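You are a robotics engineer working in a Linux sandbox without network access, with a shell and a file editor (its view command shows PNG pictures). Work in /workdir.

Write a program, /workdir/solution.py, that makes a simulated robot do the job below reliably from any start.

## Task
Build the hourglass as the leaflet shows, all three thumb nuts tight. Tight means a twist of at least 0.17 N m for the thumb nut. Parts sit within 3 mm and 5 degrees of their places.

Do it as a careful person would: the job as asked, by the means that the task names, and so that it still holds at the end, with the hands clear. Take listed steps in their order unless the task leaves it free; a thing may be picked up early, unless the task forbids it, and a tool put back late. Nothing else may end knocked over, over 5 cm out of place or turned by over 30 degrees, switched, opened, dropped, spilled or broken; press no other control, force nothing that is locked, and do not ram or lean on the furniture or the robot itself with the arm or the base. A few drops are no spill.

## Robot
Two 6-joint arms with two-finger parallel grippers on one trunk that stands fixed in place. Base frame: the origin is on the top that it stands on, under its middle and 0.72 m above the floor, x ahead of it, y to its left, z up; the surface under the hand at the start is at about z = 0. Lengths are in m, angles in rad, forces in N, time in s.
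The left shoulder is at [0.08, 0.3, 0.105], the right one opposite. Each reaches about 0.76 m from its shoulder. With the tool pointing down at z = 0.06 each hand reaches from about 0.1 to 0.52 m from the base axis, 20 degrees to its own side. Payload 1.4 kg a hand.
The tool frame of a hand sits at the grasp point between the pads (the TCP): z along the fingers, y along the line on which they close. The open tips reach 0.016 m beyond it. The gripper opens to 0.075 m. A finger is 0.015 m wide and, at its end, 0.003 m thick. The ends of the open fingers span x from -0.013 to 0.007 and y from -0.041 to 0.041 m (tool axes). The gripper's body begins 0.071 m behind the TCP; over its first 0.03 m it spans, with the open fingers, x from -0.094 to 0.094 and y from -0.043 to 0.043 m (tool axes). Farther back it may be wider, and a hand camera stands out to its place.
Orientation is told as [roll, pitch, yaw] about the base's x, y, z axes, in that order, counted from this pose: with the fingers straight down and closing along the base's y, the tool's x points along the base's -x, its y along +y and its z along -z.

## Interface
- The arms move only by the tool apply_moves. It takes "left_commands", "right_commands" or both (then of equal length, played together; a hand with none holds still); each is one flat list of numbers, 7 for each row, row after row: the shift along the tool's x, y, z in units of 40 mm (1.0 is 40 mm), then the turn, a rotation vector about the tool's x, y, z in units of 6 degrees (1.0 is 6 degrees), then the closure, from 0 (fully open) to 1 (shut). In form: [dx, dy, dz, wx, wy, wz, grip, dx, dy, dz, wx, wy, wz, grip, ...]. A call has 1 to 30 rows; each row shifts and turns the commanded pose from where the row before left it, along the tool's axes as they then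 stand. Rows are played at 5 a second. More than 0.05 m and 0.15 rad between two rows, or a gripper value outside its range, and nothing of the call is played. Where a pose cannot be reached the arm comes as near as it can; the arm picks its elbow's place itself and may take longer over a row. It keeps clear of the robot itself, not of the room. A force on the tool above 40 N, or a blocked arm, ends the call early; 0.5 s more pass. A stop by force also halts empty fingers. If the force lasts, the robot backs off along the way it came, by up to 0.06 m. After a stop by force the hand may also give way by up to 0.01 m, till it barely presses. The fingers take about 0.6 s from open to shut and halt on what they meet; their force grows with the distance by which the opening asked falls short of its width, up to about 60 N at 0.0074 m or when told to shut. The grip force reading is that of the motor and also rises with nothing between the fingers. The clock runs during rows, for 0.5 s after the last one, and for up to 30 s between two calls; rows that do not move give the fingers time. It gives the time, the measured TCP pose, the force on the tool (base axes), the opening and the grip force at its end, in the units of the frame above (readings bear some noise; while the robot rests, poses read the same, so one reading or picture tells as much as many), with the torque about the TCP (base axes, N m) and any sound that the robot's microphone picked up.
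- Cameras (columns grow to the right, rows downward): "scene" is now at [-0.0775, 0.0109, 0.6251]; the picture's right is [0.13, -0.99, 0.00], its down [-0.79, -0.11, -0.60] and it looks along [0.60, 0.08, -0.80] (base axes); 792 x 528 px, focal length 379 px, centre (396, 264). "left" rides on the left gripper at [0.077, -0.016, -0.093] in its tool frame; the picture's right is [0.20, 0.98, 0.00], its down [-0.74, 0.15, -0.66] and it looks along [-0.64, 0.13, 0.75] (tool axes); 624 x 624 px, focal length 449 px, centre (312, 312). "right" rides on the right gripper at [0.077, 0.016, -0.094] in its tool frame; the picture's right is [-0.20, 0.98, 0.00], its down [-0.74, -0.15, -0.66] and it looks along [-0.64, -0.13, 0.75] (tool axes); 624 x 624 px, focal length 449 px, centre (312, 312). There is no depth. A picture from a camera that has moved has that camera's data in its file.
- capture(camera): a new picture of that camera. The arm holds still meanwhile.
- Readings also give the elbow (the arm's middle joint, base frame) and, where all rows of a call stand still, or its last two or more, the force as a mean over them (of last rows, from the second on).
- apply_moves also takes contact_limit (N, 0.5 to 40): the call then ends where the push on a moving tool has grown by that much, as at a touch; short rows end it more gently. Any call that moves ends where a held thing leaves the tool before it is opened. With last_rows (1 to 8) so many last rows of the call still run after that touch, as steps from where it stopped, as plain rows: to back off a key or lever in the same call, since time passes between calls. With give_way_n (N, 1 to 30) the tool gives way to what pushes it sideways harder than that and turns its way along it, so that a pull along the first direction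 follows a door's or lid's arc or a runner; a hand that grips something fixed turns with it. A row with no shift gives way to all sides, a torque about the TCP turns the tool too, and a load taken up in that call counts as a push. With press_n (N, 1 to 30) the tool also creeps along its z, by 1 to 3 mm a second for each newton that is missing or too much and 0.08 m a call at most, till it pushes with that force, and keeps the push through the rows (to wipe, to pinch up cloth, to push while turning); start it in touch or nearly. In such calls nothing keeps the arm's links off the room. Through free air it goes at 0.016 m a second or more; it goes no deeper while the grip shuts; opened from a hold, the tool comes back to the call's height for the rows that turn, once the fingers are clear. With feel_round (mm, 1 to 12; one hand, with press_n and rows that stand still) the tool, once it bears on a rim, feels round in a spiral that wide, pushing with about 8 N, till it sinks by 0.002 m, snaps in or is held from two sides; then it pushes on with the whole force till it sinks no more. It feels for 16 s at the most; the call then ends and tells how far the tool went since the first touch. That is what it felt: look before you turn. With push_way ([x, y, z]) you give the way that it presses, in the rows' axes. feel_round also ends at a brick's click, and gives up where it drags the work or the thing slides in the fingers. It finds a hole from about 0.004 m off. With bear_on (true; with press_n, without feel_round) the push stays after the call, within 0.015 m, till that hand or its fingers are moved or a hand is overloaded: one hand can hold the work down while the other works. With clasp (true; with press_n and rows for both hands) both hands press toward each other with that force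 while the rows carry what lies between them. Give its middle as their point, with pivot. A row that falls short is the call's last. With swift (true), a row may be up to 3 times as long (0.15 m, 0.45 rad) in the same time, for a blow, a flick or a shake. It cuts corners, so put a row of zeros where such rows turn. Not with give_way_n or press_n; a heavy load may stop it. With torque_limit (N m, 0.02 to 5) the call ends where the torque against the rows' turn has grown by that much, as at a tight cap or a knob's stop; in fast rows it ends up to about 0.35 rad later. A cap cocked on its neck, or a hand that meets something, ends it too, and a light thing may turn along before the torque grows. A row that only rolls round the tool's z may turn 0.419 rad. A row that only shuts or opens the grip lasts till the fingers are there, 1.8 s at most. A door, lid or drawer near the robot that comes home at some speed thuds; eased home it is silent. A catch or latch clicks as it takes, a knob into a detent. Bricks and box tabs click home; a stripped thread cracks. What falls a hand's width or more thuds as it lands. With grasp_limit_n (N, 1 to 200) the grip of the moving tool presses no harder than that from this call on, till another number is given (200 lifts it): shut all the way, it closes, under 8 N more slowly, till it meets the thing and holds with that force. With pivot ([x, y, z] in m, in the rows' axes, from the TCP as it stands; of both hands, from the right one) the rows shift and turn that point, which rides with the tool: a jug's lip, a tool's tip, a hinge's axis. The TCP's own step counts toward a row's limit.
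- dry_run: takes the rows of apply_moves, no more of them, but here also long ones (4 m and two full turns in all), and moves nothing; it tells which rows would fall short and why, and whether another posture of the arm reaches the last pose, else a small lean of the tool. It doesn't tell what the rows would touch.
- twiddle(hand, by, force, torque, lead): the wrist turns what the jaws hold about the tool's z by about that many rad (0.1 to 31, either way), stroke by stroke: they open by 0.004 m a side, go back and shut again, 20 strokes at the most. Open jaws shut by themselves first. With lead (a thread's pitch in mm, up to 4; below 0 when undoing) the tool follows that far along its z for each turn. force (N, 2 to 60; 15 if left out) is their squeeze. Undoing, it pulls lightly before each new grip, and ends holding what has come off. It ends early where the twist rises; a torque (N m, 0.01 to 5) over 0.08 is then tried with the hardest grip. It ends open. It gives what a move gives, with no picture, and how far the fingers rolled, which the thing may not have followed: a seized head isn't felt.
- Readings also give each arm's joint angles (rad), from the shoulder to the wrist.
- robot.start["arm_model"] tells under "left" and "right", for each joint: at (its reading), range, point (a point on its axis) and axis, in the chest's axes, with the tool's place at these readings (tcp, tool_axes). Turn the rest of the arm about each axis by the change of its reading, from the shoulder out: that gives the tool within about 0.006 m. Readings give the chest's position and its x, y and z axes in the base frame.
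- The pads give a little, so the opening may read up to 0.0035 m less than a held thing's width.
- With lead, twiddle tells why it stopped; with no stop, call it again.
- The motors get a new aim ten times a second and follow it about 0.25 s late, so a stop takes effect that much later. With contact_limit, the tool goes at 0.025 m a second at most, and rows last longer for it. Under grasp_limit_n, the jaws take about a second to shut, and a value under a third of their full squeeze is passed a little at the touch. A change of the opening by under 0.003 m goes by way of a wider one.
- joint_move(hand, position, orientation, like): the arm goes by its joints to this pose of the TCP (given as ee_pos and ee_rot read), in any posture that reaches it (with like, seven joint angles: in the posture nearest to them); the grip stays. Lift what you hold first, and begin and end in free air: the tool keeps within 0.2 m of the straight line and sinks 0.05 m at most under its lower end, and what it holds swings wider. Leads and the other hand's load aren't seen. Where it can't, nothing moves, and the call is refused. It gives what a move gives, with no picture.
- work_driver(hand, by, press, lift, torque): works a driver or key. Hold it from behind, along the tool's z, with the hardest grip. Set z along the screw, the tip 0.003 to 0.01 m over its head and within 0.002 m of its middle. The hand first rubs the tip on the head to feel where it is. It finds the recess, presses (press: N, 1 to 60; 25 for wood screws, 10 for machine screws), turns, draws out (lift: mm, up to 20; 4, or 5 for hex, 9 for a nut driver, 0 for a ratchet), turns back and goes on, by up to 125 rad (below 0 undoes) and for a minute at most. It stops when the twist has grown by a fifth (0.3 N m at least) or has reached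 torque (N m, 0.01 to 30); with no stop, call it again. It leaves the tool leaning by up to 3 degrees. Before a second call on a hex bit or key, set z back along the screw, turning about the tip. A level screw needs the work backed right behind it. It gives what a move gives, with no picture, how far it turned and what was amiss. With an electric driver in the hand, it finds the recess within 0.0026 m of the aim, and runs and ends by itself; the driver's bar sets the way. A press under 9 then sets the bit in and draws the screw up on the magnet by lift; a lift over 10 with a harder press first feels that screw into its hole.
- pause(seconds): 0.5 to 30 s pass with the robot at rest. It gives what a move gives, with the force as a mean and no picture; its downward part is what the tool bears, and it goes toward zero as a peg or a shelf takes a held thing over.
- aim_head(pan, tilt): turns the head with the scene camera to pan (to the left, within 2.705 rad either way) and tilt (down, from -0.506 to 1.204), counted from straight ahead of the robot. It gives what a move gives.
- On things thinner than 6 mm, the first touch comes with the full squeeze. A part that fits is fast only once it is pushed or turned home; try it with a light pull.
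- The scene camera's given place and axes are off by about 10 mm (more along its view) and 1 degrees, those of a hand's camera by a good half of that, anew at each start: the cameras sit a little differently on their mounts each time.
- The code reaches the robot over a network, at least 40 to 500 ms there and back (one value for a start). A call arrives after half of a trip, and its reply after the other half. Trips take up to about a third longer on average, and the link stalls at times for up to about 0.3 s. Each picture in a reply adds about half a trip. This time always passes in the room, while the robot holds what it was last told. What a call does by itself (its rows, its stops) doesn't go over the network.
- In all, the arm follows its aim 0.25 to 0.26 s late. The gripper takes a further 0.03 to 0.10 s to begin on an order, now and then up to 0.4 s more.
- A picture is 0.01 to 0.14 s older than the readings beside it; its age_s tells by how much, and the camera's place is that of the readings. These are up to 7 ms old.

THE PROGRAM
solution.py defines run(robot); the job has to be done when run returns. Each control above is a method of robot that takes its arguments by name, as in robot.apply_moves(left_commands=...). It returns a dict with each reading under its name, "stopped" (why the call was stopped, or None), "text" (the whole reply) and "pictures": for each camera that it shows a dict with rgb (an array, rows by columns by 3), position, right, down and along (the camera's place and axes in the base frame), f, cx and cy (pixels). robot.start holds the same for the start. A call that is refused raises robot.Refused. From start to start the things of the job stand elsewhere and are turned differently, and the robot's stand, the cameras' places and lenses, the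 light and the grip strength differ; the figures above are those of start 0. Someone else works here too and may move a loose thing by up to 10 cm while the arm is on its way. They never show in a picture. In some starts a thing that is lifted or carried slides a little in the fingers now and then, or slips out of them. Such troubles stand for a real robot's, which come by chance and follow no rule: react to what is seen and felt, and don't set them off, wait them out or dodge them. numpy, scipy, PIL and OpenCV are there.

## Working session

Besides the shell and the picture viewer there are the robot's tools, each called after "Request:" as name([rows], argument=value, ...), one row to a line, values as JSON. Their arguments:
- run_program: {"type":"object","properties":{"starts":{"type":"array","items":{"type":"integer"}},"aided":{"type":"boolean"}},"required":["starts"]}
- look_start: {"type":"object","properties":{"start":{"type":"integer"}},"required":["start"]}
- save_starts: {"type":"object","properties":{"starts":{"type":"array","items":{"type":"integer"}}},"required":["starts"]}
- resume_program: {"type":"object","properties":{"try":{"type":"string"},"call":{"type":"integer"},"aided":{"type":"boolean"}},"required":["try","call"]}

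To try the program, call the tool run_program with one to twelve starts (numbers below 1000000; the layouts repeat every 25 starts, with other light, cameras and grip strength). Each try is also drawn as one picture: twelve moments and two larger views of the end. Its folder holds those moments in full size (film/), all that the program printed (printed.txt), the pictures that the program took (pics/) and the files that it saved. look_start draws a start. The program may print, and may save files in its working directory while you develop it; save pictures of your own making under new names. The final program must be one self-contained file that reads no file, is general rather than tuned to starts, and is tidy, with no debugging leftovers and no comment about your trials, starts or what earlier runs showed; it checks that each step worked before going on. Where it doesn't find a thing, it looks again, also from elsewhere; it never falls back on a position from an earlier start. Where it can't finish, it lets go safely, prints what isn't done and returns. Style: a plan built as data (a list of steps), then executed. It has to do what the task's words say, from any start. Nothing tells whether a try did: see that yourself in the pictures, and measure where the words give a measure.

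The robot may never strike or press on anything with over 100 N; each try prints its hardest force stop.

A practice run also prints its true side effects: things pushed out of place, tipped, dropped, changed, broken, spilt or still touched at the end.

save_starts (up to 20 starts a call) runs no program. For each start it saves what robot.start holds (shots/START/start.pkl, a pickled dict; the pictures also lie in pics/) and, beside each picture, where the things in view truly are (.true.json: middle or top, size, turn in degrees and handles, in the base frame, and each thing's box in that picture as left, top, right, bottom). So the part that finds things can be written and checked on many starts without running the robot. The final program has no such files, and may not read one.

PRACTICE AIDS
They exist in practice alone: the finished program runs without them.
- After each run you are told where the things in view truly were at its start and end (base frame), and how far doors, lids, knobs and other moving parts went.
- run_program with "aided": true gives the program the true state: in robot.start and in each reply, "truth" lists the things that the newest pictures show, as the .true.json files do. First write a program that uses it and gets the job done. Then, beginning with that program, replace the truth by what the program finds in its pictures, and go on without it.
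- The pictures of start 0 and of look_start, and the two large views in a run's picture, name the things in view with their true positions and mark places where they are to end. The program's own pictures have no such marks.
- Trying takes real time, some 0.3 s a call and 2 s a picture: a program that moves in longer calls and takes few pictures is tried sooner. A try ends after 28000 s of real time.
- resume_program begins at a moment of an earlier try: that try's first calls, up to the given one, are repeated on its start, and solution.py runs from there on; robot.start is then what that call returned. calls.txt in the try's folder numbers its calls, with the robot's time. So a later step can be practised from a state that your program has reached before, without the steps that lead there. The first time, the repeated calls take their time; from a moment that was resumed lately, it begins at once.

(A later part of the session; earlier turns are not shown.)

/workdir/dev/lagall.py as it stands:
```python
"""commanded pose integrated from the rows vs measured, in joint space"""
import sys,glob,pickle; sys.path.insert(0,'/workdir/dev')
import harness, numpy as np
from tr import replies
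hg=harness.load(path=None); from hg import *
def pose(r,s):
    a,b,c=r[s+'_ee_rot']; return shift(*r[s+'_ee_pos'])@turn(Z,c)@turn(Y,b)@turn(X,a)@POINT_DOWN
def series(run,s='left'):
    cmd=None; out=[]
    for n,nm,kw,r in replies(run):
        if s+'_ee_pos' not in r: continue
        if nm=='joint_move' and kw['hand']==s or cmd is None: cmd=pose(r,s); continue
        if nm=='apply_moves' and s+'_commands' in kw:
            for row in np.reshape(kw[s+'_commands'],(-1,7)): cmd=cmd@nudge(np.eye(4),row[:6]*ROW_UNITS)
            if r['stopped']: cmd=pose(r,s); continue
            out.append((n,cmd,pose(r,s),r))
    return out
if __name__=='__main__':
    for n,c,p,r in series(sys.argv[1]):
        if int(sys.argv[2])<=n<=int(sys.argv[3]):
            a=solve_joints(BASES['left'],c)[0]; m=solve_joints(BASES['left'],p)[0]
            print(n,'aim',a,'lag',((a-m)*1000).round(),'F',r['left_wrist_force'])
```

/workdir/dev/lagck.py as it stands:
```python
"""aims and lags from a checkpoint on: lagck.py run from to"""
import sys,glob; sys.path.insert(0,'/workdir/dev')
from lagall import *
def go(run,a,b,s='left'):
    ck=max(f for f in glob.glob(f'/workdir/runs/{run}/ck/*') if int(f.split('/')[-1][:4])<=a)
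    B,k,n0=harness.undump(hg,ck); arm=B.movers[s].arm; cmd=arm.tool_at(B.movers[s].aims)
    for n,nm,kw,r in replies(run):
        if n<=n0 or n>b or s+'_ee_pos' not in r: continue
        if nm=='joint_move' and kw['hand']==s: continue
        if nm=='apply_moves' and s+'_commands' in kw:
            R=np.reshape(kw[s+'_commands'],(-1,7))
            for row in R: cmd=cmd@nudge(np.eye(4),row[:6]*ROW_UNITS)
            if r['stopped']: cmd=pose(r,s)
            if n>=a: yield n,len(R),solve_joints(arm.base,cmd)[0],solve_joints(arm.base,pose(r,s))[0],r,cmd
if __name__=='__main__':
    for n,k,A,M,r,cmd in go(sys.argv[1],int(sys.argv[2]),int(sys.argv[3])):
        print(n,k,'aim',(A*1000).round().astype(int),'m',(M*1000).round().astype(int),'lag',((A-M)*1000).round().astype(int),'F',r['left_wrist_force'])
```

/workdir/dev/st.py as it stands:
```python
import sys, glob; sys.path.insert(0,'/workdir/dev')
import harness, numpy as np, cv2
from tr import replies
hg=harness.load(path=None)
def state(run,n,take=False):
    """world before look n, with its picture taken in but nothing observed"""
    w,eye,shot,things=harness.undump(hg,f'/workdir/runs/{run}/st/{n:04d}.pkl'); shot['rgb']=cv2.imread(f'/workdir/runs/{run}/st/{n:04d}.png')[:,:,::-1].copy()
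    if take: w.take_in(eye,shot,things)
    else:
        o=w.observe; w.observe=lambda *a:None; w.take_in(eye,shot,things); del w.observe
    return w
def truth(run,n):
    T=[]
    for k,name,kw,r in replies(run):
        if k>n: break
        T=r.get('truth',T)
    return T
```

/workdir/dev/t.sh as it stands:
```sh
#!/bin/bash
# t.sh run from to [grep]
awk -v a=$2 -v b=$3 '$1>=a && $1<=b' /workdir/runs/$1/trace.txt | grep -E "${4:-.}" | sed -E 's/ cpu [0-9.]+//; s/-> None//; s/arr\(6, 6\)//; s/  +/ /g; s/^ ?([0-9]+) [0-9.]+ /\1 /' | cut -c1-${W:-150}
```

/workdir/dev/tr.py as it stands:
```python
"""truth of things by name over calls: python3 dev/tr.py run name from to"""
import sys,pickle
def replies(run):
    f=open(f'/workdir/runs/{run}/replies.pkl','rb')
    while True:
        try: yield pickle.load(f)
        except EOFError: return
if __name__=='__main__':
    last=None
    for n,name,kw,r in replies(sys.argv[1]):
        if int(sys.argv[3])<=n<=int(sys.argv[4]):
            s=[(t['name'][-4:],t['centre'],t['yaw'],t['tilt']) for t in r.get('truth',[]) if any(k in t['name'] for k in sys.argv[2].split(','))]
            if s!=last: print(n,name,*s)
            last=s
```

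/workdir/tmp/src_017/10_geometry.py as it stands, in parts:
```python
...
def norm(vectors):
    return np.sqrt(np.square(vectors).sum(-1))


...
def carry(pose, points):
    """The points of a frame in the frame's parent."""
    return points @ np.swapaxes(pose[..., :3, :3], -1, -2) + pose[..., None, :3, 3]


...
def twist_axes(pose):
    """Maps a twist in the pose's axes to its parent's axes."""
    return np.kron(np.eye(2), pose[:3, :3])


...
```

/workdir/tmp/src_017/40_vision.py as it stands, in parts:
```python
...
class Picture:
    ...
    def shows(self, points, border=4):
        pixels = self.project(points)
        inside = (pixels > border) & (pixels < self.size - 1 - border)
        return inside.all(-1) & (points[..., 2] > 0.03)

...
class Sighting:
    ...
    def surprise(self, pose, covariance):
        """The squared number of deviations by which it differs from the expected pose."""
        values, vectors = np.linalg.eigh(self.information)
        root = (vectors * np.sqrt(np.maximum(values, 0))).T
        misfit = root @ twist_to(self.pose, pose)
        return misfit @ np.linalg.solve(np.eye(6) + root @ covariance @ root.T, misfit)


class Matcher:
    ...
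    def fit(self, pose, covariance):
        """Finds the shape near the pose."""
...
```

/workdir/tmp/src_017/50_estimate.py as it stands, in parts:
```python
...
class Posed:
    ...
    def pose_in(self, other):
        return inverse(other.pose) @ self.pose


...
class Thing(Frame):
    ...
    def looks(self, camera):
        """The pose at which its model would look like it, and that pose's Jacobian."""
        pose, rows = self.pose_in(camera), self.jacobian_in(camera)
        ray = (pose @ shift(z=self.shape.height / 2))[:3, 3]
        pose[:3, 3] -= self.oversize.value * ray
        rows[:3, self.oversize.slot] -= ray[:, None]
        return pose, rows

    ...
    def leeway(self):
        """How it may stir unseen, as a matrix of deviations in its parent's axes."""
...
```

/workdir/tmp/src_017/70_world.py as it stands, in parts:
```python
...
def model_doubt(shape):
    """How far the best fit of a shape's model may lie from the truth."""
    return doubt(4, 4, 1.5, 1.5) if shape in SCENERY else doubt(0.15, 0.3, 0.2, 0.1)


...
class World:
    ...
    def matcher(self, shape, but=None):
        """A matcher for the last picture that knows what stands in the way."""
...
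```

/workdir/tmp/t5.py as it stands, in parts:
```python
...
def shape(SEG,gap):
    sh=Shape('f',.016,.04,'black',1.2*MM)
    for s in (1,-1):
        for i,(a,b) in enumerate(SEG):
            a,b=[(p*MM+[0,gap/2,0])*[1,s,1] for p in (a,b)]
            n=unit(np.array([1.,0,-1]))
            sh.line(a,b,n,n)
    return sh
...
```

View /workdir/tmp/a.png

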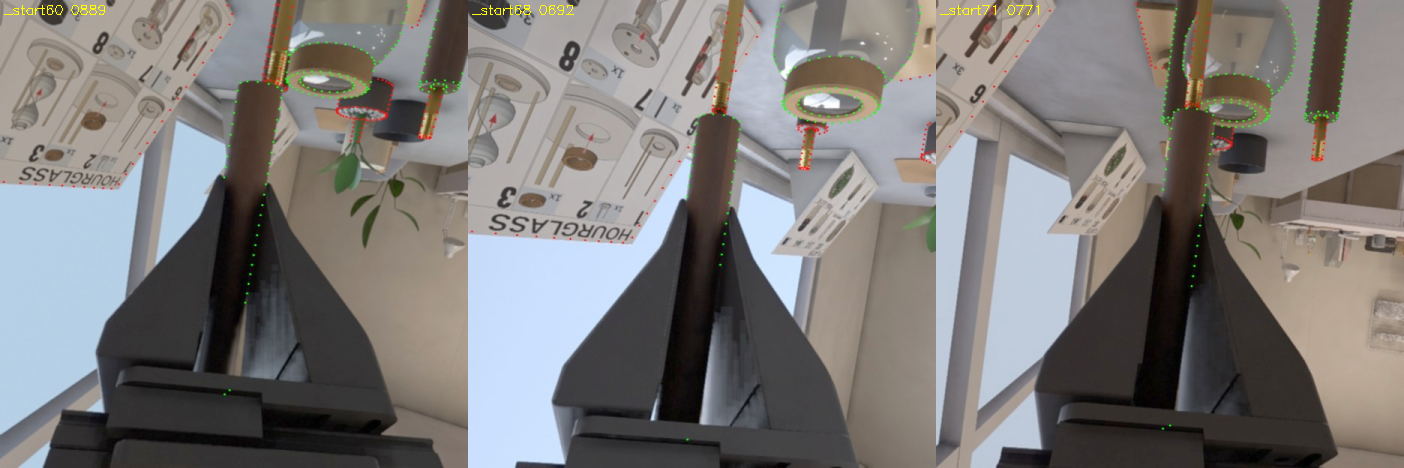

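```bash
cd /workdir; sed -n 75,258p src/40_vision.py
```

```text
                (strength * np.exp(-0.8 * (where / reach) ** 2)).argmax(1))
        bend = np.minimum(before[best] - 2 * peak[best] + after[best], -1e-6)
        between = np.clip(0.25 * (before[best] - after[best]) / bend, -0.25, 0.25)
        return where[best[1]] + between, strength[best]


@dataclass
class Sighting:
    """A shape fitted to a picture."""
    pose: np.ndarray
    shown: float = 0.0        # share of the outline that the camera could see
    support: float = 0.0      # share of that which lies on edges
    tint: float = 0.0         # how well the colour fits
    points: int = 0           # how many points of the outline were fitted
    information: np.ndarray = None
    pull: np.ndarray = None

    def convincing(self, shape, strictly=False):
        least_tint = -1 if shape in (FOOT, TOP, BULB) else 0.1
        support = self.support + 0.2 * self.tint * (shape is PLANT)
        if strictly:
            return self.shown > 0.45 and self.tint > least_tint and support > 0.55
        enough = self.shown > 0.25 or self.points >= 14 and support > SURE
        return enough and self.tint > least_tint and support > 0.5

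    def softened(self, sigmas):
        """Its pose, information and pull, allowing for errors that the picture can't show."""
        soften = np.linalg.inv(np.eye(6) + self.information * sigmas ** 2)
        return self.pose, soften @ self.information, soften @ self.pull

    def surprise(self, pose, covariance):
        """The squared number of deviations by which it differs from the expected pose."""
        values, vectors = np.linalg.eigh(self.information)
        root = (vectors * np.sqrt(np.maximum(values, 0))).T
        misfit = root @ twist_to(self.pose, pose)
        return misfit @ np.linalg.solve(np.eye(6) + root @ covariance @ root.T, misfit)


class Matcher:
    """Fits one shape to one picture, leaving out what the screens hide."""

    def __init__(self, picture, shape, screens=()):
        self.picture, self.shape, self.screens = picture, shape, screens

    def visible(self, points):
        shown = self.picture.shows(points)
        if not shown.any():
            return shown
        rays = unit(points)
        middle = unit(rays[shown].mean(0))
        cone = np.arccos(min(1, (rays[shown] @ middle).min()))
        for solid, into, centre, margin in self.screens:
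            width = np.arcsin(min(1, (solid.radius + margin) / norm(centre)))
            if width > 1.5 or np.arccos(min(1, unit(centre) @ middle)) < cone + width:
                ends = carry(into, points - (2.5 * MM + 1.5 * margin) * rays)
                shown &= ~solid.crosses(into[:3, 3], ends, margin)
        return shown

    def outline(self, pose):
        """The visible outline: points, normals across it, border marks, visible share."""
        points, across, border = self.shape.outline(inverse(pose)[:3, 3])
        points, across = carry(pose, points), across @ pose[:3, :3].T
        shown = self.visible(points)
        return points[shown], across[shown], border[shown], shown.sum() / max(len(shown), 1)

    def sensitivity(self, pose, points, across):
        """Pixels that each outline point moves along its normal for a twist."""
        scale = self.picture.focal / (points[:, 2] * norm(across[:, :2]))
        return scale[:, None] * np.c_[across, cross(points - pose[:3, 3], across)]

    def agreement(self, pose, moves, level):
        """For each move of the shape, how well the edges and how well the colours agree."""
        points, across, border, _ = self.outline(pose)
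        if len(points) < 6:
            return np.zeros((2, len(moves)))
        rows = np.float32(moves[:, :3]).transpose(1, 0, 2).reshape(-1, 4)

        def read(image, spots):
            moved = rows @ np.float32([*spots.T, np.ones(len(spots))])
            return self.picture.lookup(image, *moved.reshape(3, len(moves), -1))

        some = slice(None, None, 1 + len(points) // 70)
        doubled = 2 * heading(across[some])
        directions = np.float32([np.cos(doubled), np.sin(doubled)]).T.ravel()
        grain = read(self.picture.grain(level), points[some]).reshape(len(moves), -1)
        edges = grain @ directions / len(doubled)

        patches = carry(pose, self.shape.patches(inverse(pose)[:3, 3]))
        patches = patches[self.visible(patches)]
        if len(patches) < 3 or not border.any():
            return edges, np.zeros(len(moves))
        tint = self.picture.tint(self.shape.tint)
        halo = (points + across * 4 * points[:, 2:] / self.picture.focal)[border]
        return edges, (read(tint, patches).mean(1)
                       - 0.5 * read(tint, halo[::1 + len(halo) // 20]).mean(1))

    def search(self, pose, covariance):
        """A few twists, of those that the covariance allows, that agree best; coarse to fine."""
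        points, across, _, _ = self.outline(pose)
        values, vectors = np.linalg.eigh(covariance)
        root = vectors * np.sqrt(np.maximum(values, 0))
        _, spread, axes = np.linalg.svd(self.sensitivity(pose, points, across) @ root,
                                        full_matrices=False)
        spread, root = spread / np.sqrt(len(points)) + 1e-9, root @ axes.T
        if spread[0] < 0.7:
            return np.zeros((1, 6))
        level = next((n for n in (1, 2, 4) if np.maximum(1, 3 * spread / n).prod() < 2400), 8)
        count = int(np.clip(4 * np.maximum(1, 3 * spread / level).prod(), 200, 2400))
        tries = 1.2 * SCATTER[:count] * (spread > 0.4)
        for level in (n for n in (8, 4, 2, 1, 1) if n <= level):
            edges, tint = self.agreement(pose, nudge(pose, tries @ root.T) @ inverse(pose), level)
            order = np.argsort(0.008 * dot(tries, tries) - edges - 0.5 * tint)
            kept = tries[order[:1]]
            for other in tries[order[1:60]]:
                if len(kept) < 8 and norm((kept - other) * spread).min() > level:
                    kept = np.vstack([kept, other])
            jitter = SCATTER[:600 // len(kept)] * np.minimum(0.7, 0.6 * level / spread)
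            tries = (kept[:, None] + jitter * (spread > 0.4)).reshape(-1, 6)
        return kept[:4] @ root.T

    def fit(self, pose, covariance):
        """Finds the shape near the pose."""
        best = Sighting(pose)
        for twist in self.search(pose, covariance) if len(self.outline(pose)[0]) >= 8 else ():
            best = max(best, self.refine(pose, covariance, twist), key=lambda s: s.support)
            if best.support > SURE:
                break
        return best

    def refine(self, pose, covariance, twist):
        """Draws the outline onto the nearest edges."""
        swell, reach = 0.0, 4.0
        for _ in range(14):
            fitted = nudge(pose, twist)
            points, across, border, shown = self.outline(fitted)
            if len(points) < 8:
                return Sighting(pose)
            normals = unit(across[:, :2])
            pixels = self.picture.project(points) + swell * border[:, None] * normals
            offsets, strength = self.picture.nearest_edges(pixels, normals, reach)
            spacing = self.shape.spacing * self.picture.focal / points[:, 2]
            weights = (strength * np.minimum(1, spacing / 4) / 0.6 ** 2
                       / (1 + (offsets / (0.4 * reach)) ** 2) ** 2)
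            weights *= min(1, 130 / (weights.sum() + 1e-9))
            # Blur makes outlines look a little fatter or thinner: one more unknown.
            rows = np.c_[self.sensitivity(fitted, points, across), border]
            normal, pull = rows.T @ (weights[:, None] * rows), rows.T @ (weights * offsets)
            stiffness, swelling = normal[6, 6] + 0.25 ** -2, pull[6] - swell * 0.25 ** -2
            information = normal[:6, :6] - np.outer(normal[6, :6], normal[6, :6]) / stiffness
            pull = pull[:6] - normal[6, :6] * swelling / stiffness
            step = np.linalg.solve(np.eye(6) + covariance @ information, covariance @ pull - twist)
            twist, swell = twist + step, swell + (swelling - normal[6, :6] @ step) / stiffness
            if abs(rows[:, :6] @ step).max() < 0.15 * reach:
                if reach < 2:
                    break
                reach -= 1.25
        edges, tint = self.agreement(fitted, np.eye(4)[None], 1)
        close = np.minimum(1, 2.5 * strength) * (abs(offsets) < 0.9)
        return Sighting(fitted, shown, (close.mean() + edges[0]) / 2, tint[0], len(points),
                        information, pull)

    def scan(self, table, rests, tiles, size, level):
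        """Slides resting poses over tiles of the table; gives (score, pose, rest), best first."""
        found = []
        tint = self.picture.tint(self.shape.tint)
        reach = size / 2 + self.shape.radius
        block = np.array(list(itertools.product((-reach, reach), (-reach, reach), (0, 0.05))))
        for tile in tiles:
            corners = carry(table, block + [*tile, 0])
            pixels = self.picture.project(corners).clip(0, self.picture.size).astype(int)
            (left, top), (right, bottom) = pixels.min(0), pixels.max(0)
            if size >= TILE and (tint[top:bottom, left:right] > 0.4).sum() < 12:
                continue
            count = int(size * self.picture.focal / max(corners[:, 2].mean(), 0.2) / level) + 2
            grid = np.array(list(itertools.product(np.linspace(-size, size, count) / 2, repeat=2)))
            moves = shift(*table[:3, :2] @ grid.T)
            for rest in rests:
                pose = table @ shift(*tile) @ rest.pose
                scores = sum(self.agreement(pose, moves, level))
                for _ in range(2):
                    best = scores.argmax()
                    found.append((scores[best], moves[best] @ pose, rest))
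                    scores[norm(grid - grid[best]) < 0.02] = -1
        return sorted(found, key=lambda entry: -entry[0])
```

```bash
cd /workdir; cat src/50_estimate.py | sed -n 1,184p; sed -n 1,30p src/70_world.py
```

```text
# ---------------------------------------------------------------- estimate

class Estimate:
    """The joint covariance of small errors in all that is estimated."""

    def __init__(self):
        self.covariance = np.zeros((0, 0))
        self.members = []

    def enrol(self, member, sigmas):
        slot = slice(len(self.covariance), len(self.covariance) + len(sigmas))
        self.covariance = np.pad(self.covariance, (0, len(sigmas)))
        self.members.append(member)
        self.loosen(slot, sigmas)
        return slot

    def loosen(self, slot, sigmas, keep=1.0):
        """Adds doubt (deviations, or a matrix of them) after scaling what there was by keep."""
        root = np.diag(sigmas) if np.ndim(sigmas) == 1 else sigmas
        keep = np.broadcast_to(keep, len(root))
        self.covariance[slot] *= keep[:, None]
        self.covariance[:, slot] *= keep
        self.covariance[slot, slot] += root @ root.T

    def replace(self, slot, rows):
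        """Some errors become a linear function of all the present ones."""
        self.covariance[slot] = rows @ self.covariance
        self.covariance[:, slot] = self.covariance @ rows.T

    def fuse(self, misfit, information, pull=0.0):
        """Takes in a measurement; misfit() gives its Jacobian and residual."""
        total = np.zeros(len(self.covariance))
        for _ in range(3):
            rows, residual = misfit()
            linked = self.covariance @ rows.T
            gain = linked @ np.linalg.inv(np.eye(len(rows)) + information @ rows @ linked)
            step = gain @ (information @ (residual + rows @ total) + pull) - total
            total += step
            for member in self.members:
                member.correct(step[member.slot])
            if abs(step).max() < 0.004:
                break
        self.covariance -= gain @ information @ linked.T
        self.covariance = (self.covariance + self.covariance.T) / 2


class Scalar:
    """One uncertain number."""

    def __init__(self, estimate, sigma):
        self.value, self.sigma = 0.0, sigma
        self.estimate, self.slot = estimate, estimate.enrol(self, [sigma])

    def correct(self, step):
        self.value += step[0]

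    def drift(self, keep):
        self.value *= keep
        self.estimate.loosen(self.slot, [self.sigma * np.sqrt(1 - keep ** 2)], keep)


class Posed:
    """Anything with a pose in the base frame."""

    def pose_in(self, other):
        return inverse(other.pose) @ self.pose


class Anchor(Posed):
    """A frame whose pose is taken as exact."""

    def __init__(self, estimate):
        self.estimate, self.pose = estimate, np.eye(4)

    def jacobian(self):
        return np.zeros((6, len(self.estimate.covariance)))


class Frame(Posed):
    """A frame with an uncertain pose on its parent."""

    def __init__(self, parent, local, sigmas):
        self.estimate, self.parent, self.local = parent.estimate, parent, local
        self.slot = self.estimate.enrol(self, sigmas)

    @property
    def pose(self):
        return self.parent.pose @ self.local

    def correct(self, step):
        if self.local is not None:
            self.local = nudge(self.local, step)

    def jacobian(self):
        """Its motion, as a twist about the base's origin, for each error."""
        rows = self.parent.jacobian()
        rows[:, self.slot] += twist_about(-self.pose[:3, 3]) @ twist_axes(self.parent.pose)
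        return rows

    def jacobian_in(self, other):
        """Its motion about its own origin as another frame sees it."""
        return (twist_axes(other.pose).T @ twist_about(self.pose[:3, 3])
                @ (self.jacobian() - other.jacobian()))

    def covariance_in(self, other):
        rows = self.jacobian_in(other)
        return rows @ self.estimate.covariance @ rows.T

    def attach(self, parent):
        """From now on it moves with this parent."""
        self.estimate.replace(self.slot, self.jacobian_in(parent))
        self.parent, self.local = parent, self.pose_in(parent)

    def put(self, parent, local, sigmas):
        """Starts afresh from this pose."""
        self.parent, self.local = parent, local
        self.estimate.loosen(self.slot, sigmas, keep=0.0)

    def loosen(self, sigmas):
        self.estimate.loosen(self.slot, sigmas)

    def measure(self, other, pose, information, pull=0.0):
        """Takes in that it has this pose in the other frame."""
        self.estimate.fuse(lambda: (self.jacobian_in(other), twist_to(pose, self.pose_in(other))),
                           information, pull)


def doubt(across=0.0, up=0.0, tilt=0.0, spin=0.0):
    """Standard deviations of a twist, from mm and degrees."""
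    return np.array([across * MM, across * MM, up * MM, tilt * DEG, tilt * DEG, spin * DEG])


class Thing(Frame):
    """A part or a piece of the surroundings; its local pose is None until it is found."""

    def __init__(self, base, shape):
        super().__init__(base, None, np.zeros(6))
        self.shape = shape
        # How much larger than its model it looks, as a share.
        self.oversize = Scalar(self.estimate, 0.16 * MM / max(shape.radius, shape.height / 4))
        self.misses = 0       # pictures in a row that should have shown it and did not
        self.missed_at = None   # where it stood before it was lost from sight
        self.sightings = 0
        self.seen_at = -1     # the number of the last picture that showed it
        self.seen_near = False
        self.fitted = False   # whether it is in its place in the hourglass

    @property
    def found(self):
        return self.local is not None and (not isinstance(self.parent, Thing) or self.parent.found)

    @property
    def middle(self):
        return (self.pose @ shift(z=self.shape.height / 2))[:3, 3]

    def looks(self, camera):
        """The pose at which its model would look like it, and that pose's Jacobian."""
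        pose, rows = self.pose_in(camera), self.jacobian_in(camera)
        ray = (pose @ shift(z=self.shape.height / 2))[:3, 3]
        pose[:3, 3] -= self.oversize.value * ray
        rows[:3, self.oversize.slot] -= ray[:, None]
        return pose, rows

    def measure_looks(self, camera, seen, information, pull):
        def misfit():
            pose, rows = self.looks(camera)
            return rows, twist_to(seen, pose)

        self.oversize.drift(0.98)
        self.estimate.fuse(misfit, information, pull)

    def turn_over(self):
        """Calls the other end of a symmetrical part its underside."""
        self.local = self.local @ shift(z=self.shape.height) @ POINT_DOWN
        self.loosen(doubt(2, 1, 1))

    def leeway(self):
        """How it may stir unseen, as a matrix of deviations in its parent's axes."""
        if isinstance(self.parent, Arm):
            in_the_pads = np.array([1.5 * MM, 0.3 * MM, 1.5 * MM, 0.7 * DEG, 2 * DEG, 0.7 * DEG])
            return twist_about(self.local[:3, 3] - PAD) * in_the_pads
        if isinstance(self.parent, Thing):
            return np.diag(doubt(0.7, 1.0, 0.7, 0.5))
        return np.diag(doubt(1.5, 0.02, 0.02, 1.0))
# ------------------------------------------------------------------- world

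INVENTORY = [FOOT, TOP, LEAFLET, BOARD, PLANT, BULB] + 3 * [COLUMN, COLLAR, NUT] + 2 * [CORK]
SCENERY = (LEAFLET, BOARD, PLANT)
SCENERY_MARGIN = 8 * MM
WALL_BEHIND_LEAFLET = 0.21


def model_doubt(shape):
    """How far the best fit of a shape's model may lie from the truth."""
    return doubt(4, 4, 1.5, 1.5) if shape in SCENERY else doubt(0.15, 0.3, 0.2, 0.1)


def spread_of(shape):
    """How far from the foot a thing of this shape is looked for."""
    return 0.6 if shape.radius < 0.05 else 0.9


@dataclass
class Rest:
    """A way in which a shape can rest on the table, and how exactly it does."""
    pose: np.ndarray
    sigmas: np.ndarray


def upright_rests(shape):
    if shape in (BULB, COLUMN):
        return [Rest(shift(z=BOARD_HEIGHT * (shape is COLUMN)), doubt(0, 5, 0.2))]
    period, count = {FOOT: (120, 20), TOP: (120, 15), LEAFLET: (180, 40),
                     BOARD: (180, 18)}.get(shape, (0, 1))
```

```bash
cd /workdir; sed -n 1,75p src/40_vision.py; cat > tmp/dbg.py <<'E'
import sys; sys.path.insert(0,'/workdir/dev')
from st import *; from hg import *
for run,n in (('017_start60',889),('017_start60',913),('017_start60',1100),('017_start68',692),('017_start71',771),('017_start65',861),('017_start55',819)):
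    w=state(run,n); t=w.foot
    ends = carry(t.pose_in(w.camera), np.outer([0, 0.5, 1], [0, 0, t.shape.height]))
    pose, rows = t.looks(w.camera); cov=rows @ w.estimate.covariance @ rows.T+np.diag(model_doubt(t.shape)**2)
    stir = twist_axes(t.parent.pose_in(w.camera)) @ t.leeway()
    s=w.matcher(t.shape,t).fit(pose,cov+stir@stir.T); h=w.arms['left'].held
    print(run,n,w.picture.shows(ends,-100),'shown %.2f support %.2f pts %d'%(s.shown,s.support,s.points),'surprise',s.information is not None and round(s.surprise(pose,cov),1), 'held in foot',h.pose_in(t)[:3,3]*1000)
E
python3 tmp/dbg.py
```

```text
# ------------------------------------------------------------------ vision
# In this section poses and twists are in the camera's frame.

TILE = 0.08
SURE = 0.78   # a share of the outline on edges that leaves no doubt
SCATTER = np.random.default_rng(0).standard_normal((2400, 6)).clip(-2.8, 2.8)
SCATTER[0] = 0
OPPONENTS = np.float32([[1, 0, -1], [-0.5, 1, -0.5], [1 / 3, 1 / 3, 1 / 3]])
EDGE_CHANNELS = np.float32([[0.7], [1.5], [1.0]]) * OPPONENTS


def blur(image, sigma):
    return cv2.GaussianBlur(image, (0, 0), sigma)


class Picture:
    """A picture, with maps of where it has edges and where it has a tint."""

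    def __init__(self, shot):
        self.rgb = blur(shot["rgb"].astype(np.float32), 0.7)
        self.size = np.array(self.rgb.shape[1::-1])
        self.focal = shot["f"]
        self.centre = np.array([shot["cx"], shot["cy"]]) - 0.5
        self.tone = cv2.transform(np.log(self.rgb + 8), OPPONENTS)
        self.table_tone = np.zeros(3)
        self.maps = {}

    def project(self, points):
        return self.centre + self.focal * points[..., :2] / np.maximum(points[..., 2:], 0.01)

    def shows(self, points, border=4):
        pixels = self.project(points)
        inside = (pixels > border) & (pixels < self.size - 1 - border)
        return inside.all(-1) & (points[..., 2] > 0.03)

    def grain(self, level):
        """Edge directions, as doubled angles so that a jumble averages to nothing."""
        if ("grain", level) not in self.maps:
            if level == 1:
                channels = cv2.transform(np.log(self.rgb + 25), EDGE_CHANNELS)
                dx, dy = (cv2.Sobel(channels, -1, i, 1 - i, scale=1 / 8) for i in (1, 0))
                xx, yy, xy = (cv2.transform(a * b, np.ones((1, 3)))
                              for a, b in ((dx, dx), (dy, dy), (dx, dy)))
                field = np.dstack([xx - yy, 2 * xy]) / (xx + yy + 0.022 ** 2)[..., None]
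                field = blur(field, 0.7)
            else:
                field = blur(self.grain(1), 0.8 * level) * np.float32(0.55 + 0.4 * level)
            self.maps["grain", level] = field
        return self.maps["grain", level]

    def tint(self, name):
        if name not in self.maps:
            mean, spread = TINTS[name]
            off = (self.tone - np.float32(self.table_tone + mean)) / np.float32(spread)
            self.maps[name] = np.exp(-0.5 * cv2.transform(off * off, np.ones((1, 3))))
        return self.maps[name]

    def lookup(self, image, x, y, z):
        """A map's values where these points appear."""
        scale, centre = np.float32(self.focal) / np.maximum(z, 0.01), np.float32(self.centre)
        return cv2.remap(image, x * scale + centre[0], y * scale + centre[1], cv2.INTER_NEAREST)

    def nearest_edges(self, pixels, normals, reach):
        """How far along each normal the best edge lies, and how strong it is."""
        steps = np.arange(-reach - 1.5, reach + 1.51, 0.5)
        spots = (pixels[:, None] + steps[:, None] * normals[:, None]).astype(np.float32)
        colours = cv2.remap(self.rgb, spots[..., 0], spots[..., 1], cv2.INTER_LINEAR,
                            borderMode=cv2.BORDER_REPLICATE) @ EDGE_CHANNELS.T
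        slope = norm(colours[:, 3:] - colours[:, :-3]) / 1.5
        before, peak, after = slope[:, :-2], slope[:, 1:-1], slope[:, 2:]
        where = steps[2:-3] + 0.25
        strength = np.minimum(peak / (colours[:, 2:-3, 2] + 25) / 0.08, 1)
        strength = strength * ((peak > before) & (peak >= after) & (strength > 0.15))
        best = (np.arange(len(pixels)),
                (strength * np.exp(-0.8 * (where / reach) ** 2)).argmax(1))
017_start60 889 [False False  True] shown 0.17 support 0.71 pts 49 surprise 11.7 held in foot [-23.836 -46.594 187.67 ]
017_start60 913 [False False  True] shown 0.15 support 0.77 pts 42 surprise 3.6 held in foot [-25.001 -42.558 186.405]
017_start60 1100 [False False  True] shown 0.17 support 0.58 pts 50 surprise 9.3 held in foot [-24.282 -43.55  188.633]
017_start68 692 [False  True  True] shown 0.19 support 0.78 pts 55 surprise 0.6 held in foot [-25.096 -43.611 187.935]
017_start71 771 [False  True  True] shown 0.17 support 0.69 pts 50 surprise 4.1 held in foot [-26.546 -43.648 188.2  ]Traceback (most recent call last):
  File "/workdir/tmp/dbg.py", line 4, in <module>
    w=state(run,n); t=w.foot
  File "/workdir/dev/st.py", line 7, in state
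    w,eye,shot,things=harness.undump(hg,f'/workdir/runs/{run}/st/{n:04d}.pkl'); shot['rgb']=cv2.imread(f'/workdir/runs/{run}/st/{n:04d}.png')[:,:,::-1].copy()
                      ~~~~~~~~~~~~~~^^^^^^^^^^^^^^^^^^^^^^^^^^^^^^^^^^^^^^^^^^
  File "/workdir/dev/harness.py", line 27, in undump
    return U(open(path,'rb')).load()
             ~~~~^^^^^^^^^^^
FileNotFoundError: [Errno 2] No such file or directory: '/workdir/runs/017_start65/st/0861.pkl'
```

```bash
cd /workdir; cat > dev/steps.py <<'E'
"""per call: aim change, joint change, lag, true place of the thing nearest to the tool"""
import sys; sys.path.insert(0,'/workdir/dev')
from lagck import *
I=lambda v:'['+' '.join('%3d'%round(x*1000) for x in v)+']'
pa=None
for n,k,A,M,r,cmd in go(sys.argv[1],int(sys.argv[2])-8,int(sys.argv[3])):
    t=min([t for t in r['truth'] if sys.argv[4] in t['name']],key=lambda t:norm(np.array(t['centre'])-cmd[:3,3]))
    if pa is not None and n>=int(sys.argv[2]): print(n,'da',I(A-pa),'dm',I(M-pm),'lag',I(A-M),'tcp',(np.array(r['left_ee_pos'])*1000).round(1),I(t['centre']),t['tilt'])
    pa,pm=A,M
E
python3 dev/steps.py 017_start60 861 914 column
```

```text
861 da [ -1 -52  76 -73 -13  -3] dm [  3 -19  57 -62  -9  -3] lag [ -9 -28  14  -6 -20  -7] tcp [357.7  48.7 239. ] [365  52 246] 2
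863 da [  0 -10  16   0  -3   0] dm [ -1  -5   9  -3  -1   0] lag [ -8 -33  21  -3 -22  -6] tcp [356.9  49.6 238.4] [364  53 245] 2
864 da [  0   0   0   0  -4  29] dm [  1  -5   9  -4  -7  25] lag [ -9 -28  12   1 -18  -2] tcp [356.8  52.4 238.5] [364  56 246] 3
865 da [  0  -1   0   0  34 -28] dm [  1   0   0   1   4 -12] lag [-10 -29  12   0  11 -18] tcp [356.8  51.9 238.2] [364  55 245] 3
866 da [  0  -3   0   0   2 -15] dm [ -3  -1   0  -1   1 -16] lag [ -6 -31  11   1  12 -16] tcp [356.2  50.2 238.3] [364  55 245] 3
867 da [  0   0   0   0 -32  26] dm [ -1   1  -2   2  -3  -1] lag [ -5 -32  13  -1 -17  11] tcp [356.2  50.3 238.7] [364  55 246] 3
868 da [  0  44   0   0  -4   7] dm [  2   0   6  -6  -2  24] lag [ -8  12   7   4 -19  -6] tcp [356.7  51.9 237.5] [364  56 246] 3
869 da [  0 -38   0   0  31 -26] dm [  1  -1  -3   1   4 -12] lag [ -8 -26  10   4   8 -20] tcp [356.8  51.1 238.1] [364  55 245] 3
871 da [  0   0   0   0   3  32] dm [  0   0  -1   2   5  11] lag [ -8 -26  11   1   6   1] tcp [355.9  51.  237.6] [363  55 245] 3
872 da [  0   0   0   0 -27 -28] dm [ -1   0   0   0  -2 -11] lag [ -7 -26  11   1 -18 -17] tcp [356.   50.6 237.9] [363  55 245] 2
873 da [  0   0   0   0  -6  -2] dm [  0  -1   1  -1  -3   1] lag [ -7 -25  10   2 -21 -20] tcp [356.2  50.8 238.3] [364  55 245] 3
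874 da [  0   0   0   0  -3  -1] dm [  1  -6   5  -5  -4   1] lag [ -7 -19   5   7 -20 -21] tcp [356.4  51.8 239.5] [364  56 247] 3
875 da [  0   0   7   0   0 -17] dm [ -2   1  -2   2  -3 -18] lag [ -5 -20  14   6 -17 -20] tcp [356.4  50.6 239.9] [364  55 247] 3
876 da [  0  35   0   0   0  39] dm [  1   0   5  -5   0  17] lag [ -6  15   9  11 -17   2] tcp [356.5  51.3 238.8] [364  56 247] 3
878 da [  0   1   0   0  30  18] dm [  0   8  -4   5   1  13] lag [ -6   8  13   5  12   7] tcp [356.5  51.4 236.6] [364  56 245] 3
879 da [  0 -29   0   0   2 -41] dm [  0  -1   2   2   0 -15] lag [ -6 -19  10   3  14 -19] tcp [356.2  51.5 236.2] [364  56 243] 3
880 da [  0  -3   0   0   0 -19] dm [ -1   0   2  -2  -1 -18] lag [ -5 -22   8   5  15 -20] tcp [356.6  50.6 235.9] [364  55 243] 3
882 da [  0  -5   0   0   4  34] dm [  1  -1   1  -1   2   0] lag [ -6 -27   8   6  17  14] tcp [356.7  50.7 235.9] [364  55 243] 3
883 da [  0  -5   0   0   0 -39] dm [ -2  -1   0   1   0 -16] lag [ -5 -31   8   5  17  -9] tcp [356.5  49.9 236.4] [364  55 243] 3
884 da [  0  -4   0 -21   0  36] dm [  1 -11   0 -11   4  20] lag [ -5 -23   8  -4  13   7] tcp [356.4  49.9 240.6] [364  55 248] 3
885 da [  0  39   0   0   0  26] dm [  0   0   5  -5   3  31] lag [ -5  15   3   1  10   2] tcp [355.8  50.5 238.9] [364  55 247] 3
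886 da [  0   4   0 -22   0  36] dm [ -1  13  -6   4  -1  21] lag [ -4   6  10 -25  11  16] tcp [356.2  49.6 236. ] [364  54 244] 3
887 da [  0 -29   0   0 -31 -42] dm [  3  -2   1 -20   0  -5] lag [ -7 -20   9  -5 -20 -21] tcp [358.8  47.3 237.5] [366  51 245] 3
888 da [  0 -18  21   0   0 -21] dm [ -1  -9  14  -5  -1 -24] lag [ -6 -30  16   0 -20 -17] tcp [357.9  47.6 236.8] [365  52 244] 3
890 da [  0  66   0   0   0   0] dm [ -2   9   7  -2 -28  -2] lag [ -4  27   9   2   9 -15] tcp [360.2  49.1 234.7] [368  53 243] 2
891 da [  0 -70   0   0   0   0] dm [  3 -14  -7   6   2  -3] lag [ -6 -29  15  -4   7 -11] tcp [359.6  51.4 241. ] [366  55 248] 2
893 da [  0 -10  17   0  16   0] dm [ -2  -6  11  -4   7  -2] lag [ -5 -33  21   0  16  -9] tcp [357.9  51.3 239.2] [365  55 246] 2
894 da [  0   0   0   0   4  40] dm [  1  -7   5   1  12  29] lag [ -6 -26  16  -1   8   2] tcp [355.8  53.1 238.6] [363  56 246] 1
895 da [  0  36   0   0 -30 -38] dm [  0   2   9  -9  -1  -3] lag [ -6   8   7   8 -22 -33] tcp [356.4  52.5 235.9] [363  56 244] 1
896 da [  0 -34   0   0  -6 -24] dm [  0  -1   0   1  -6 -37] lag [ -6 -25   8   7 -22 -20] tcp [357.4  51.8 237.3] [364  56 244] 2
897 da [  0  -3   0   0   0  37] dm [ -1  -1   0   5  -4   5] lag [ -5 -26   8   2 -17  12] tcp [356.8  53.  238. ] [364  57 245] 2
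898 da [  0   0   0   0   0 -34] dm [  1  -7   0  -1   1  -1] lag [ -6 -19   8   2 -18 -21] tcp [356.6  53.9 240.5] [363  58 248] 2
899 da [  0  32   0   0  29  -2] dm [ -1   7   0   1  -1 -13] lag [ -5   6   9   1  11  -9] tcp [357.   52.5 238.3] [364  57 246] 2
901 da [  0   5   0   0   2  38] dm [  1   0   2  -2   3  25] lag [ -6  10   7   3  11   5] tcp [356.6  53.3 237.3] [364  57 245] 1
902 da [  0   0   0 -27   0  19] dm [ -1   4   0 -13   0  19] lag [ -5   7   6 -10  10   5] tcp [357.7  51.2 236.6] [365  55 245] 1
904 da [  0 -24   0   0   2  26] dm [  2  -2   1 -10   4  27] lag [ -7 -15   6   0   9   3] tcp [358.2  51.3 237.1] [365  54 245] 2
906 da [  0  -3   0   0   4  27] dm [ -2   1   0   0  -1  21] lag [ -5 -18   6   0  13   9] tcp [357.6  51.7 237. ] [365  55 245] 2
907 da [  0  -2   0 -18   0  11] dm [  1   1  -3   1   3   8] lag [ -6 -21   8 -20  10  11] tcp [357.5  51.7 237. ] [365  55 245] 3
908 da [  0  -1   0   0 -30 -41] dm [  1  -3   4 -21   0  -5] lag [ -7 -19   4   1 -19 -25] tcp [359.5  49.3 238.1] [367  52 245] 2
909 da [  0 -13  21   0   0 -15] dm [ -1  -5  13   1  -1 -14] lag [ -6 -27  12   0 -19 -25] tcp [358.2  50.7 236.1] [366  54 243] 2
910 da [  0  -5   0   0   0  43] dm [ -1  -1   1  -1   0  12] lag [ -6 -31  11   1 -18   6] tcp [357.9  51.  236.2] [366  54 243] 2
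911 da [  0  -4   0   0  -2   0] dm [ -1  -7  -2   4  -2  -1] lag [ -4 -28  14  -3 -18   6] tcp [357.   51.9 239.3] [365  56 246] 2
912 da [  0  39   0   0  -4 -28] dm [ -1   1  14  -4  -5  -8] lag [ -3  10  -1   1 -16 -13] tcp [356.7  52.5 235.6] [365  57 244] 2
914 da [  0  23   0   0   0   0] dm [  1   6   1  -5 -10   0] lag [ -4  27  -1   6  -7 -14] tcp [358.6  52.5 234.8] [366  56 243] 3
```

```bash
cd /workdir; cat src/80_room.py
```

```text
# -------------------------------------------------------------------- room

AMPLE = 50 * MM
PADDING = {"link": 6 * MM, "palm": 0.0, "camera": 5 * MM, "finger": 0.0, "tip": 0.0}
HEAD_POLE = np.array([[0, 0, 0.02, 0.055], [-0.04, 0, 0.62, 0.08]]
                     + [[-0.03, 0, z, 0.045] for z in np.arange(0.08, 0.58, 0.04)])


def balls_of(shape, pose, padding=0.0):
    return np.c_[carry(pose, shape.balls[:, :3]), shape.balls[:, 3] + padding]


def gap_to_balls(body, poses, balls):
    """For each pose of a solid or a load, how far it is from the nearest ball."""
    gaps = np.full(len(poses), AMPLE)
    centres = carry(poses, body.centre[None])[:, 0]
    reach = body.radius + AMPLE + balls[:, 3]
    near = ((balls[:, :3] + reach[:, None] > centres.min(0))
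            & (balls[:, :3] - reach[:, None] < centres.max(0))).all(1)
    balls, reach = balls[near], reach[near]
    squares = (dot(centres, centres)[:, None] - 2 * centres @ balls[:, :3].T
               + dot(balls[:, :3], balls[:, :3]))
    i, j = np.nonzero(squares < reach ** 2)
    local = np.einsum("ki,kij->kj", balls[j, :3] - poses[i, :3, 3], poses[i, :3, :3])
    np.minimum.at(gaps, i, body.distance(local) - balls[j, 3])
    return gaps


class Room:
    """The room about one arm.

    The load is a (thing, pose in the tool) that the hand carries. The fingers may
    come up to the touched things; the fingertips and the load to the grazed ones.
    Only such a hand, or a straddling one, may have things between its open fingers.
    """

    def __init__(self, world, arm, gap, load=None, touched=(), grazed=(), straddling=False):
        self.arm, self.wall = arm, world.wall()
        self.landing = bool(touched or grazed)
        self.parts = arm.body(gap)
        if load is not None:
            self.parts += [("load", TOOL, load[1], solid) for solid in load[0].shape.solids]
        elif not (straddling or self.landing) and gap > MM:
            between_fingers = Solid.box((-0.02, 0.007), (-gap / 2, gap / 2), (-0.07, 0.012))
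            self.parts.append(("tip", TOOL, np.eye(4), between_fingers))
        fixed = [HEAD_POLE] + [other.balls() for other in world.arms.values() if other is not arm]
        fixed += [balls_of(thing.shape, thing.missed_at) for thing in world.things
                  if not thing.found and thing.missed_at is not None]
        things = {thing: balls_of(thing.shape, thing.pose, world.padding(thing))
                  for thing in world.found() if load is None or thing is not load[0]}
        spared = {"finger": touched, "tip": [*touched, *grazed], "load": grazed}
        self.balls = {name: np.vstack(fixed + [balls for thing, balls in things.items()
                                               if thing not in spared.get(name, ())])
                      for name in [*PADDING, "load"]}

    def clearance(self, joints):
        """For each posture, the least distance to anything; below 0 where it collides."""
        frames = link_frames(self.arm.base, joints.reshape(-1, 6))
        wrist_out = dot(frames[:, 4, :3, 3] - self.arm.base, frames[:, 0, :3, 0])
        least = np.minimum(self.arm.guard_gaps(joints.reshape(-1, 6) - self.arm.errors[0]),
                           np.minimum(AMPLE, wrist_out - 40 * MM))
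        for posture in self.arm.barred:
            least = np.minimum(least, sweep(posture, joints.reshape(-1, 6)) - 25 * MM)
        for name, link, local, solid in self.parts:
            poses = frames[:, link] @ local
            corners = carry(poses, solid.corners)
            gaps = [gap_to_balls(solid, poses, self.balls[name]),
                    (corners @ self.wall[:3] + self.wall[3]).min(1)]
            if link > 1:
                grazing = self.landing and name in ("tip", "load")
                gaps.append(corners[..., 2].min(1) + 12 * MM * grazing)
            least = np.minimum(least, np.min(gaps, 0) - PADDING.get(name, 0.0))
        return least.reshape(joints.shape[:-1])

    def route(self, start, goal):
        """Postures from the start to the goal, by way of raised postures where that is safer."""
        ends = np.array([start, goal])
        floors = self.clearance(ends) - 1.5 * MM
        costs = {}

        def cost(corners):
            total = 0.0
            for a, b in zip(corners, corners[1:]):
                key = (a.tobytes(), b.tobytes())
                if key not in costs:
                    postures = between(a, b, 12 * MM)
                    clear = self.clearance(postures)
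                    risk = 1 + 40 * np.exp(-np.maximum(clear, 0) / (10 * MM))
                    floor = (floors + 0.07 * sweep(ends, postures[:, None])).min(1)
                    passable = (clear > np.minimum(floor, 5 * MM)).all()
                    costs[key] = risk.mean() * sweep(a, b) if passable else np.inf
                total += costs[key]
                if total >= best_cost:
                    break
            return total

        def raised(joints, angle):
            return np.clip(joints - [0, angle, 0, 0, 0, 0], LOWEST + 0.05, HIGHEST - 0.05)

        lifts = sorted(itertools.product((0, 0.2, 0.45, 0.8), repeat=2), key=sum)
        best, best_cost = None, np.inf
        dice = np.random.default_rng(0)
        for i, lift in zip(range(200), itertools.cycle(lifts)):
            vias = [raised(start, lift[0]), raised(goal, lift[1])]
            if i >= len(lifts):
                if best is not None and (i > 60 or best_cost < 0.3 + 4 * sweep(start, goal)):
                    break
                vias.insert(1, raised(sum(vias) / 2 + 0.35 * dice.standard_normal(6), 0.2))
            corners = [start, *vias, goal]
            total = cost(corners)
            if total < best_cost:
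                best, best_cost = corners, total
        if best is None:
            raise Trouble("there is no free way for the arm")
        return np.vstack([between(a, b, 12 * MM) for a, b in zip(best, best[1:]) if (a != b).any()]
                         or [goal])


LEVERS = np.array([0.42, 0.42, 0.4, 0.25, 0.2, 0.13])


def sweep(start, goal):
    """About how far the hand moves between two postures."""
    return norm((goal - start) * LEVERS)


def between(start, goal, step):
    count = int(sweep(start, goal) / step) + 1
    return np.linspace(start, goal, count + 1)[1:]
```

```bash
cd /workdir; W=170 dev/t.sh 017_start65 1030 1125 'dip|is_on|look|PRINT|release|glide' | cut -c1-150 | awk 'NR<=16 || NR>22'; python3 dev/tr.py 017_start65 column,foot 1036 1056 | cut -c1-220
```

```text
1032 look left foot(-2,8,-0) bulb(-3,9,0) colu(-4,10,-0) ring(-2,8,0) colu(-11,12,2 t1/10)
1034 look left foot(-2,8,-0) bulb(-3,9,0) colu(-4,10,-0) ring(-2,8,0) colu(-11,12,2 t1/10)
1035 dip [-0.001 0.001] 0.006 0.00343 [-0.013 0.016 0.008 -0.012 -0.017 0.001]
1036 dip [-0.001 0.001] 0.01 0.004419 [-0.013 0.021 0.007 -0.011 -0.016 0.001]
1037 dip [-0.001 0.001] 0.013 0.00608 [-0.014 0.023 0.007 -0.012 -0.017 0.001]
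1038 look left foot(-2,8,-0) colu(-4,10,-0) ring(-2,8,0) colu(-8,10,2 t6/13)
1038 is_on [ 0.331 0.627 135.807] 5.193
1040 glide arr(1, 4, 4) 0.011 calls 2
1040 release left column
1044 look left leaf(2,9,0)
1047 look left plan bulb(-3,9,0) colu(-21,-7,0) !coll(-17,-12,-1) colu(-10,10,1) nut(-3,6,0) ring(-3,9,0)
1050 look left top(0,6,0) bulb(-3,8,0) coll(-5,13,9 t2/0) nut(1,5,0) colu(-4,7,0 t6/0) nut(-3,5,0) nut(-3,6,0) ring(-3,8,1)
1055 look left top(0,6,0) leaf(1,9,0) bulb(-3,8,0) colu(-5,12,-1 t3/0) coll(-4,10,1) nut(1,5,0) colu(-4,11,1 t4/0) !coll(-17,-12,-1) nut(-3,6,0)
1055 PRINT the walnut column doesn't sit right; trying again
1061 look left leaf(1,9,0) bulb(-3,8,0) colu(-4,10,-1) colu(-4,10,1 t3/0) ring(-3,8,0)
1063 glide P[428.3 213.5 105.6] 0.022 calls 2
1078 glide arr(2, 4, 4) 0.011 calls 2
1079 look left colu(-2,11,-0) ring(-2,10,0) colu(-1,8,1 t0/3)
1087 look left foot(-12,5,-0) ring(-6,14,1) colu(-2,8,-0 t2/4)
1091 look left foot(-12,6,-0) colu(-4,12,0 t2/0) ring(-7,12,0 t2/0) colu(-3,8,-0 t1/3)
1099 look left foot(-12,5,-0) colu(-6,12,0) ring(-6,11,0) colu(-2,8,1 t2/3)
1106 look left foot(-11,5,-0) colu(-6,12,0) ring(-5,11,1) colu(-3,8,0 t1/3)
1107 dip [0. 0.] 0.006 0.006132 [-0.005 0.008 0.008 -0.011 0.005 0.001]
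1108 look left foot(-9,5,-0) colu(-5,10,0) ring(-3,9,0) colu(-2,8,0 t3/3)
1108 is_on [ -0.803 -1.94 135.688] 5.312
1110 glide arr(1, 4, 4) 0.011 calls 2
1110 release left column
1114 look left top(0,6,0) leaf(1,9,0) colu(-6,11,1) coll(-4,10,0 t2/0) colu(-6,12,23) !coll(-16,-4,-1)
1117 look left colu(-7,6,6) coll(-6,6,5 t4/0) coll(-1,6,-0) nut(-3,6,0) ring(-5,6,3)
1120 look left plan bulb(-0,11,-1) colu(-3,9,-0) colu(-4,6,3) colu(-10,9,1) nut(-3,6,0) ring(-5,7,2)
1123 look left top(-0,6,0) bulb(-3,8,1) coll(-3,7,-0 t2/0) nut(-3,5,0) nut(-3,5,0) ring(-4,8,1)
1123 PRINT the walnut column doesn't sit right; trying again
1036 apply_moves ('foot', [0.466, 0.151, 0.092], -57.0, 0) ('lumn', [0.432, 0.169, 0.237], 122.0, 11) ('lumn', [0.51, 0.179, 0.102], 122.0, 0)
1037 apply_moves ('foot', [0.466, 0.151, 0.092], -57.0, 0) ('lumn', [0.432, 0.169, 0.235], 121.0, 13) ('lumn', [0.51, 0.179, 0.102], 122.0, 0)
1039 dry_run ('foot', [0.466, 0.151, 0.092], -57.0, 0) ('lumn', [0.433, 0.169, 0.235], 121.0, 13) ('lumn', [0.51, 0.179, 0.102], 122.0, 0)
1040 apply_moves ('foot', [0.476, 0.159, 0.094], -68.0, 2) ('lumn', [0.456, 0.167, 0.232], 123.0, 30) ('lumn', [0.524, 0.177, 0.104], 110.0, 2)
1041 apply_moves ('foot', [0.475, 0.162, 0.092], -69.0, 0) ('lumn', [0.432, 0.189, 0.226], 138.0, 5) ('lumn', [0.522, 0.18, 0.102], 107.0, 0)
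1043 apply_moves ('foot', [0.475, 0.162, 0.092], -69.0, 0) ('lumn', [0.435, 0.194, 0.102], 97.0, 0) ('lumn', [0.522, 0.18, 0.102], 107.0, 0)
1047 capture ('foot', [0.475, 0.162, 0.092], -69.0, 0) ('lumn', [0.551, 0.478, 0.067], -115.0, 0) ('lumn', [0.435, 0.194, 0.102], 97.0, 0) ('lumn', [0.522, 0.18, 0.102], 107.0, 0)
1050 capture ('foot', [0.475, 0.162, 0.092], -69.0, 0) ('lumn', [0.435, 0.194, 0.102], 97.0, 0) ('lumn', [0.522, 0.18, 0.102], 107.0, 0)
```

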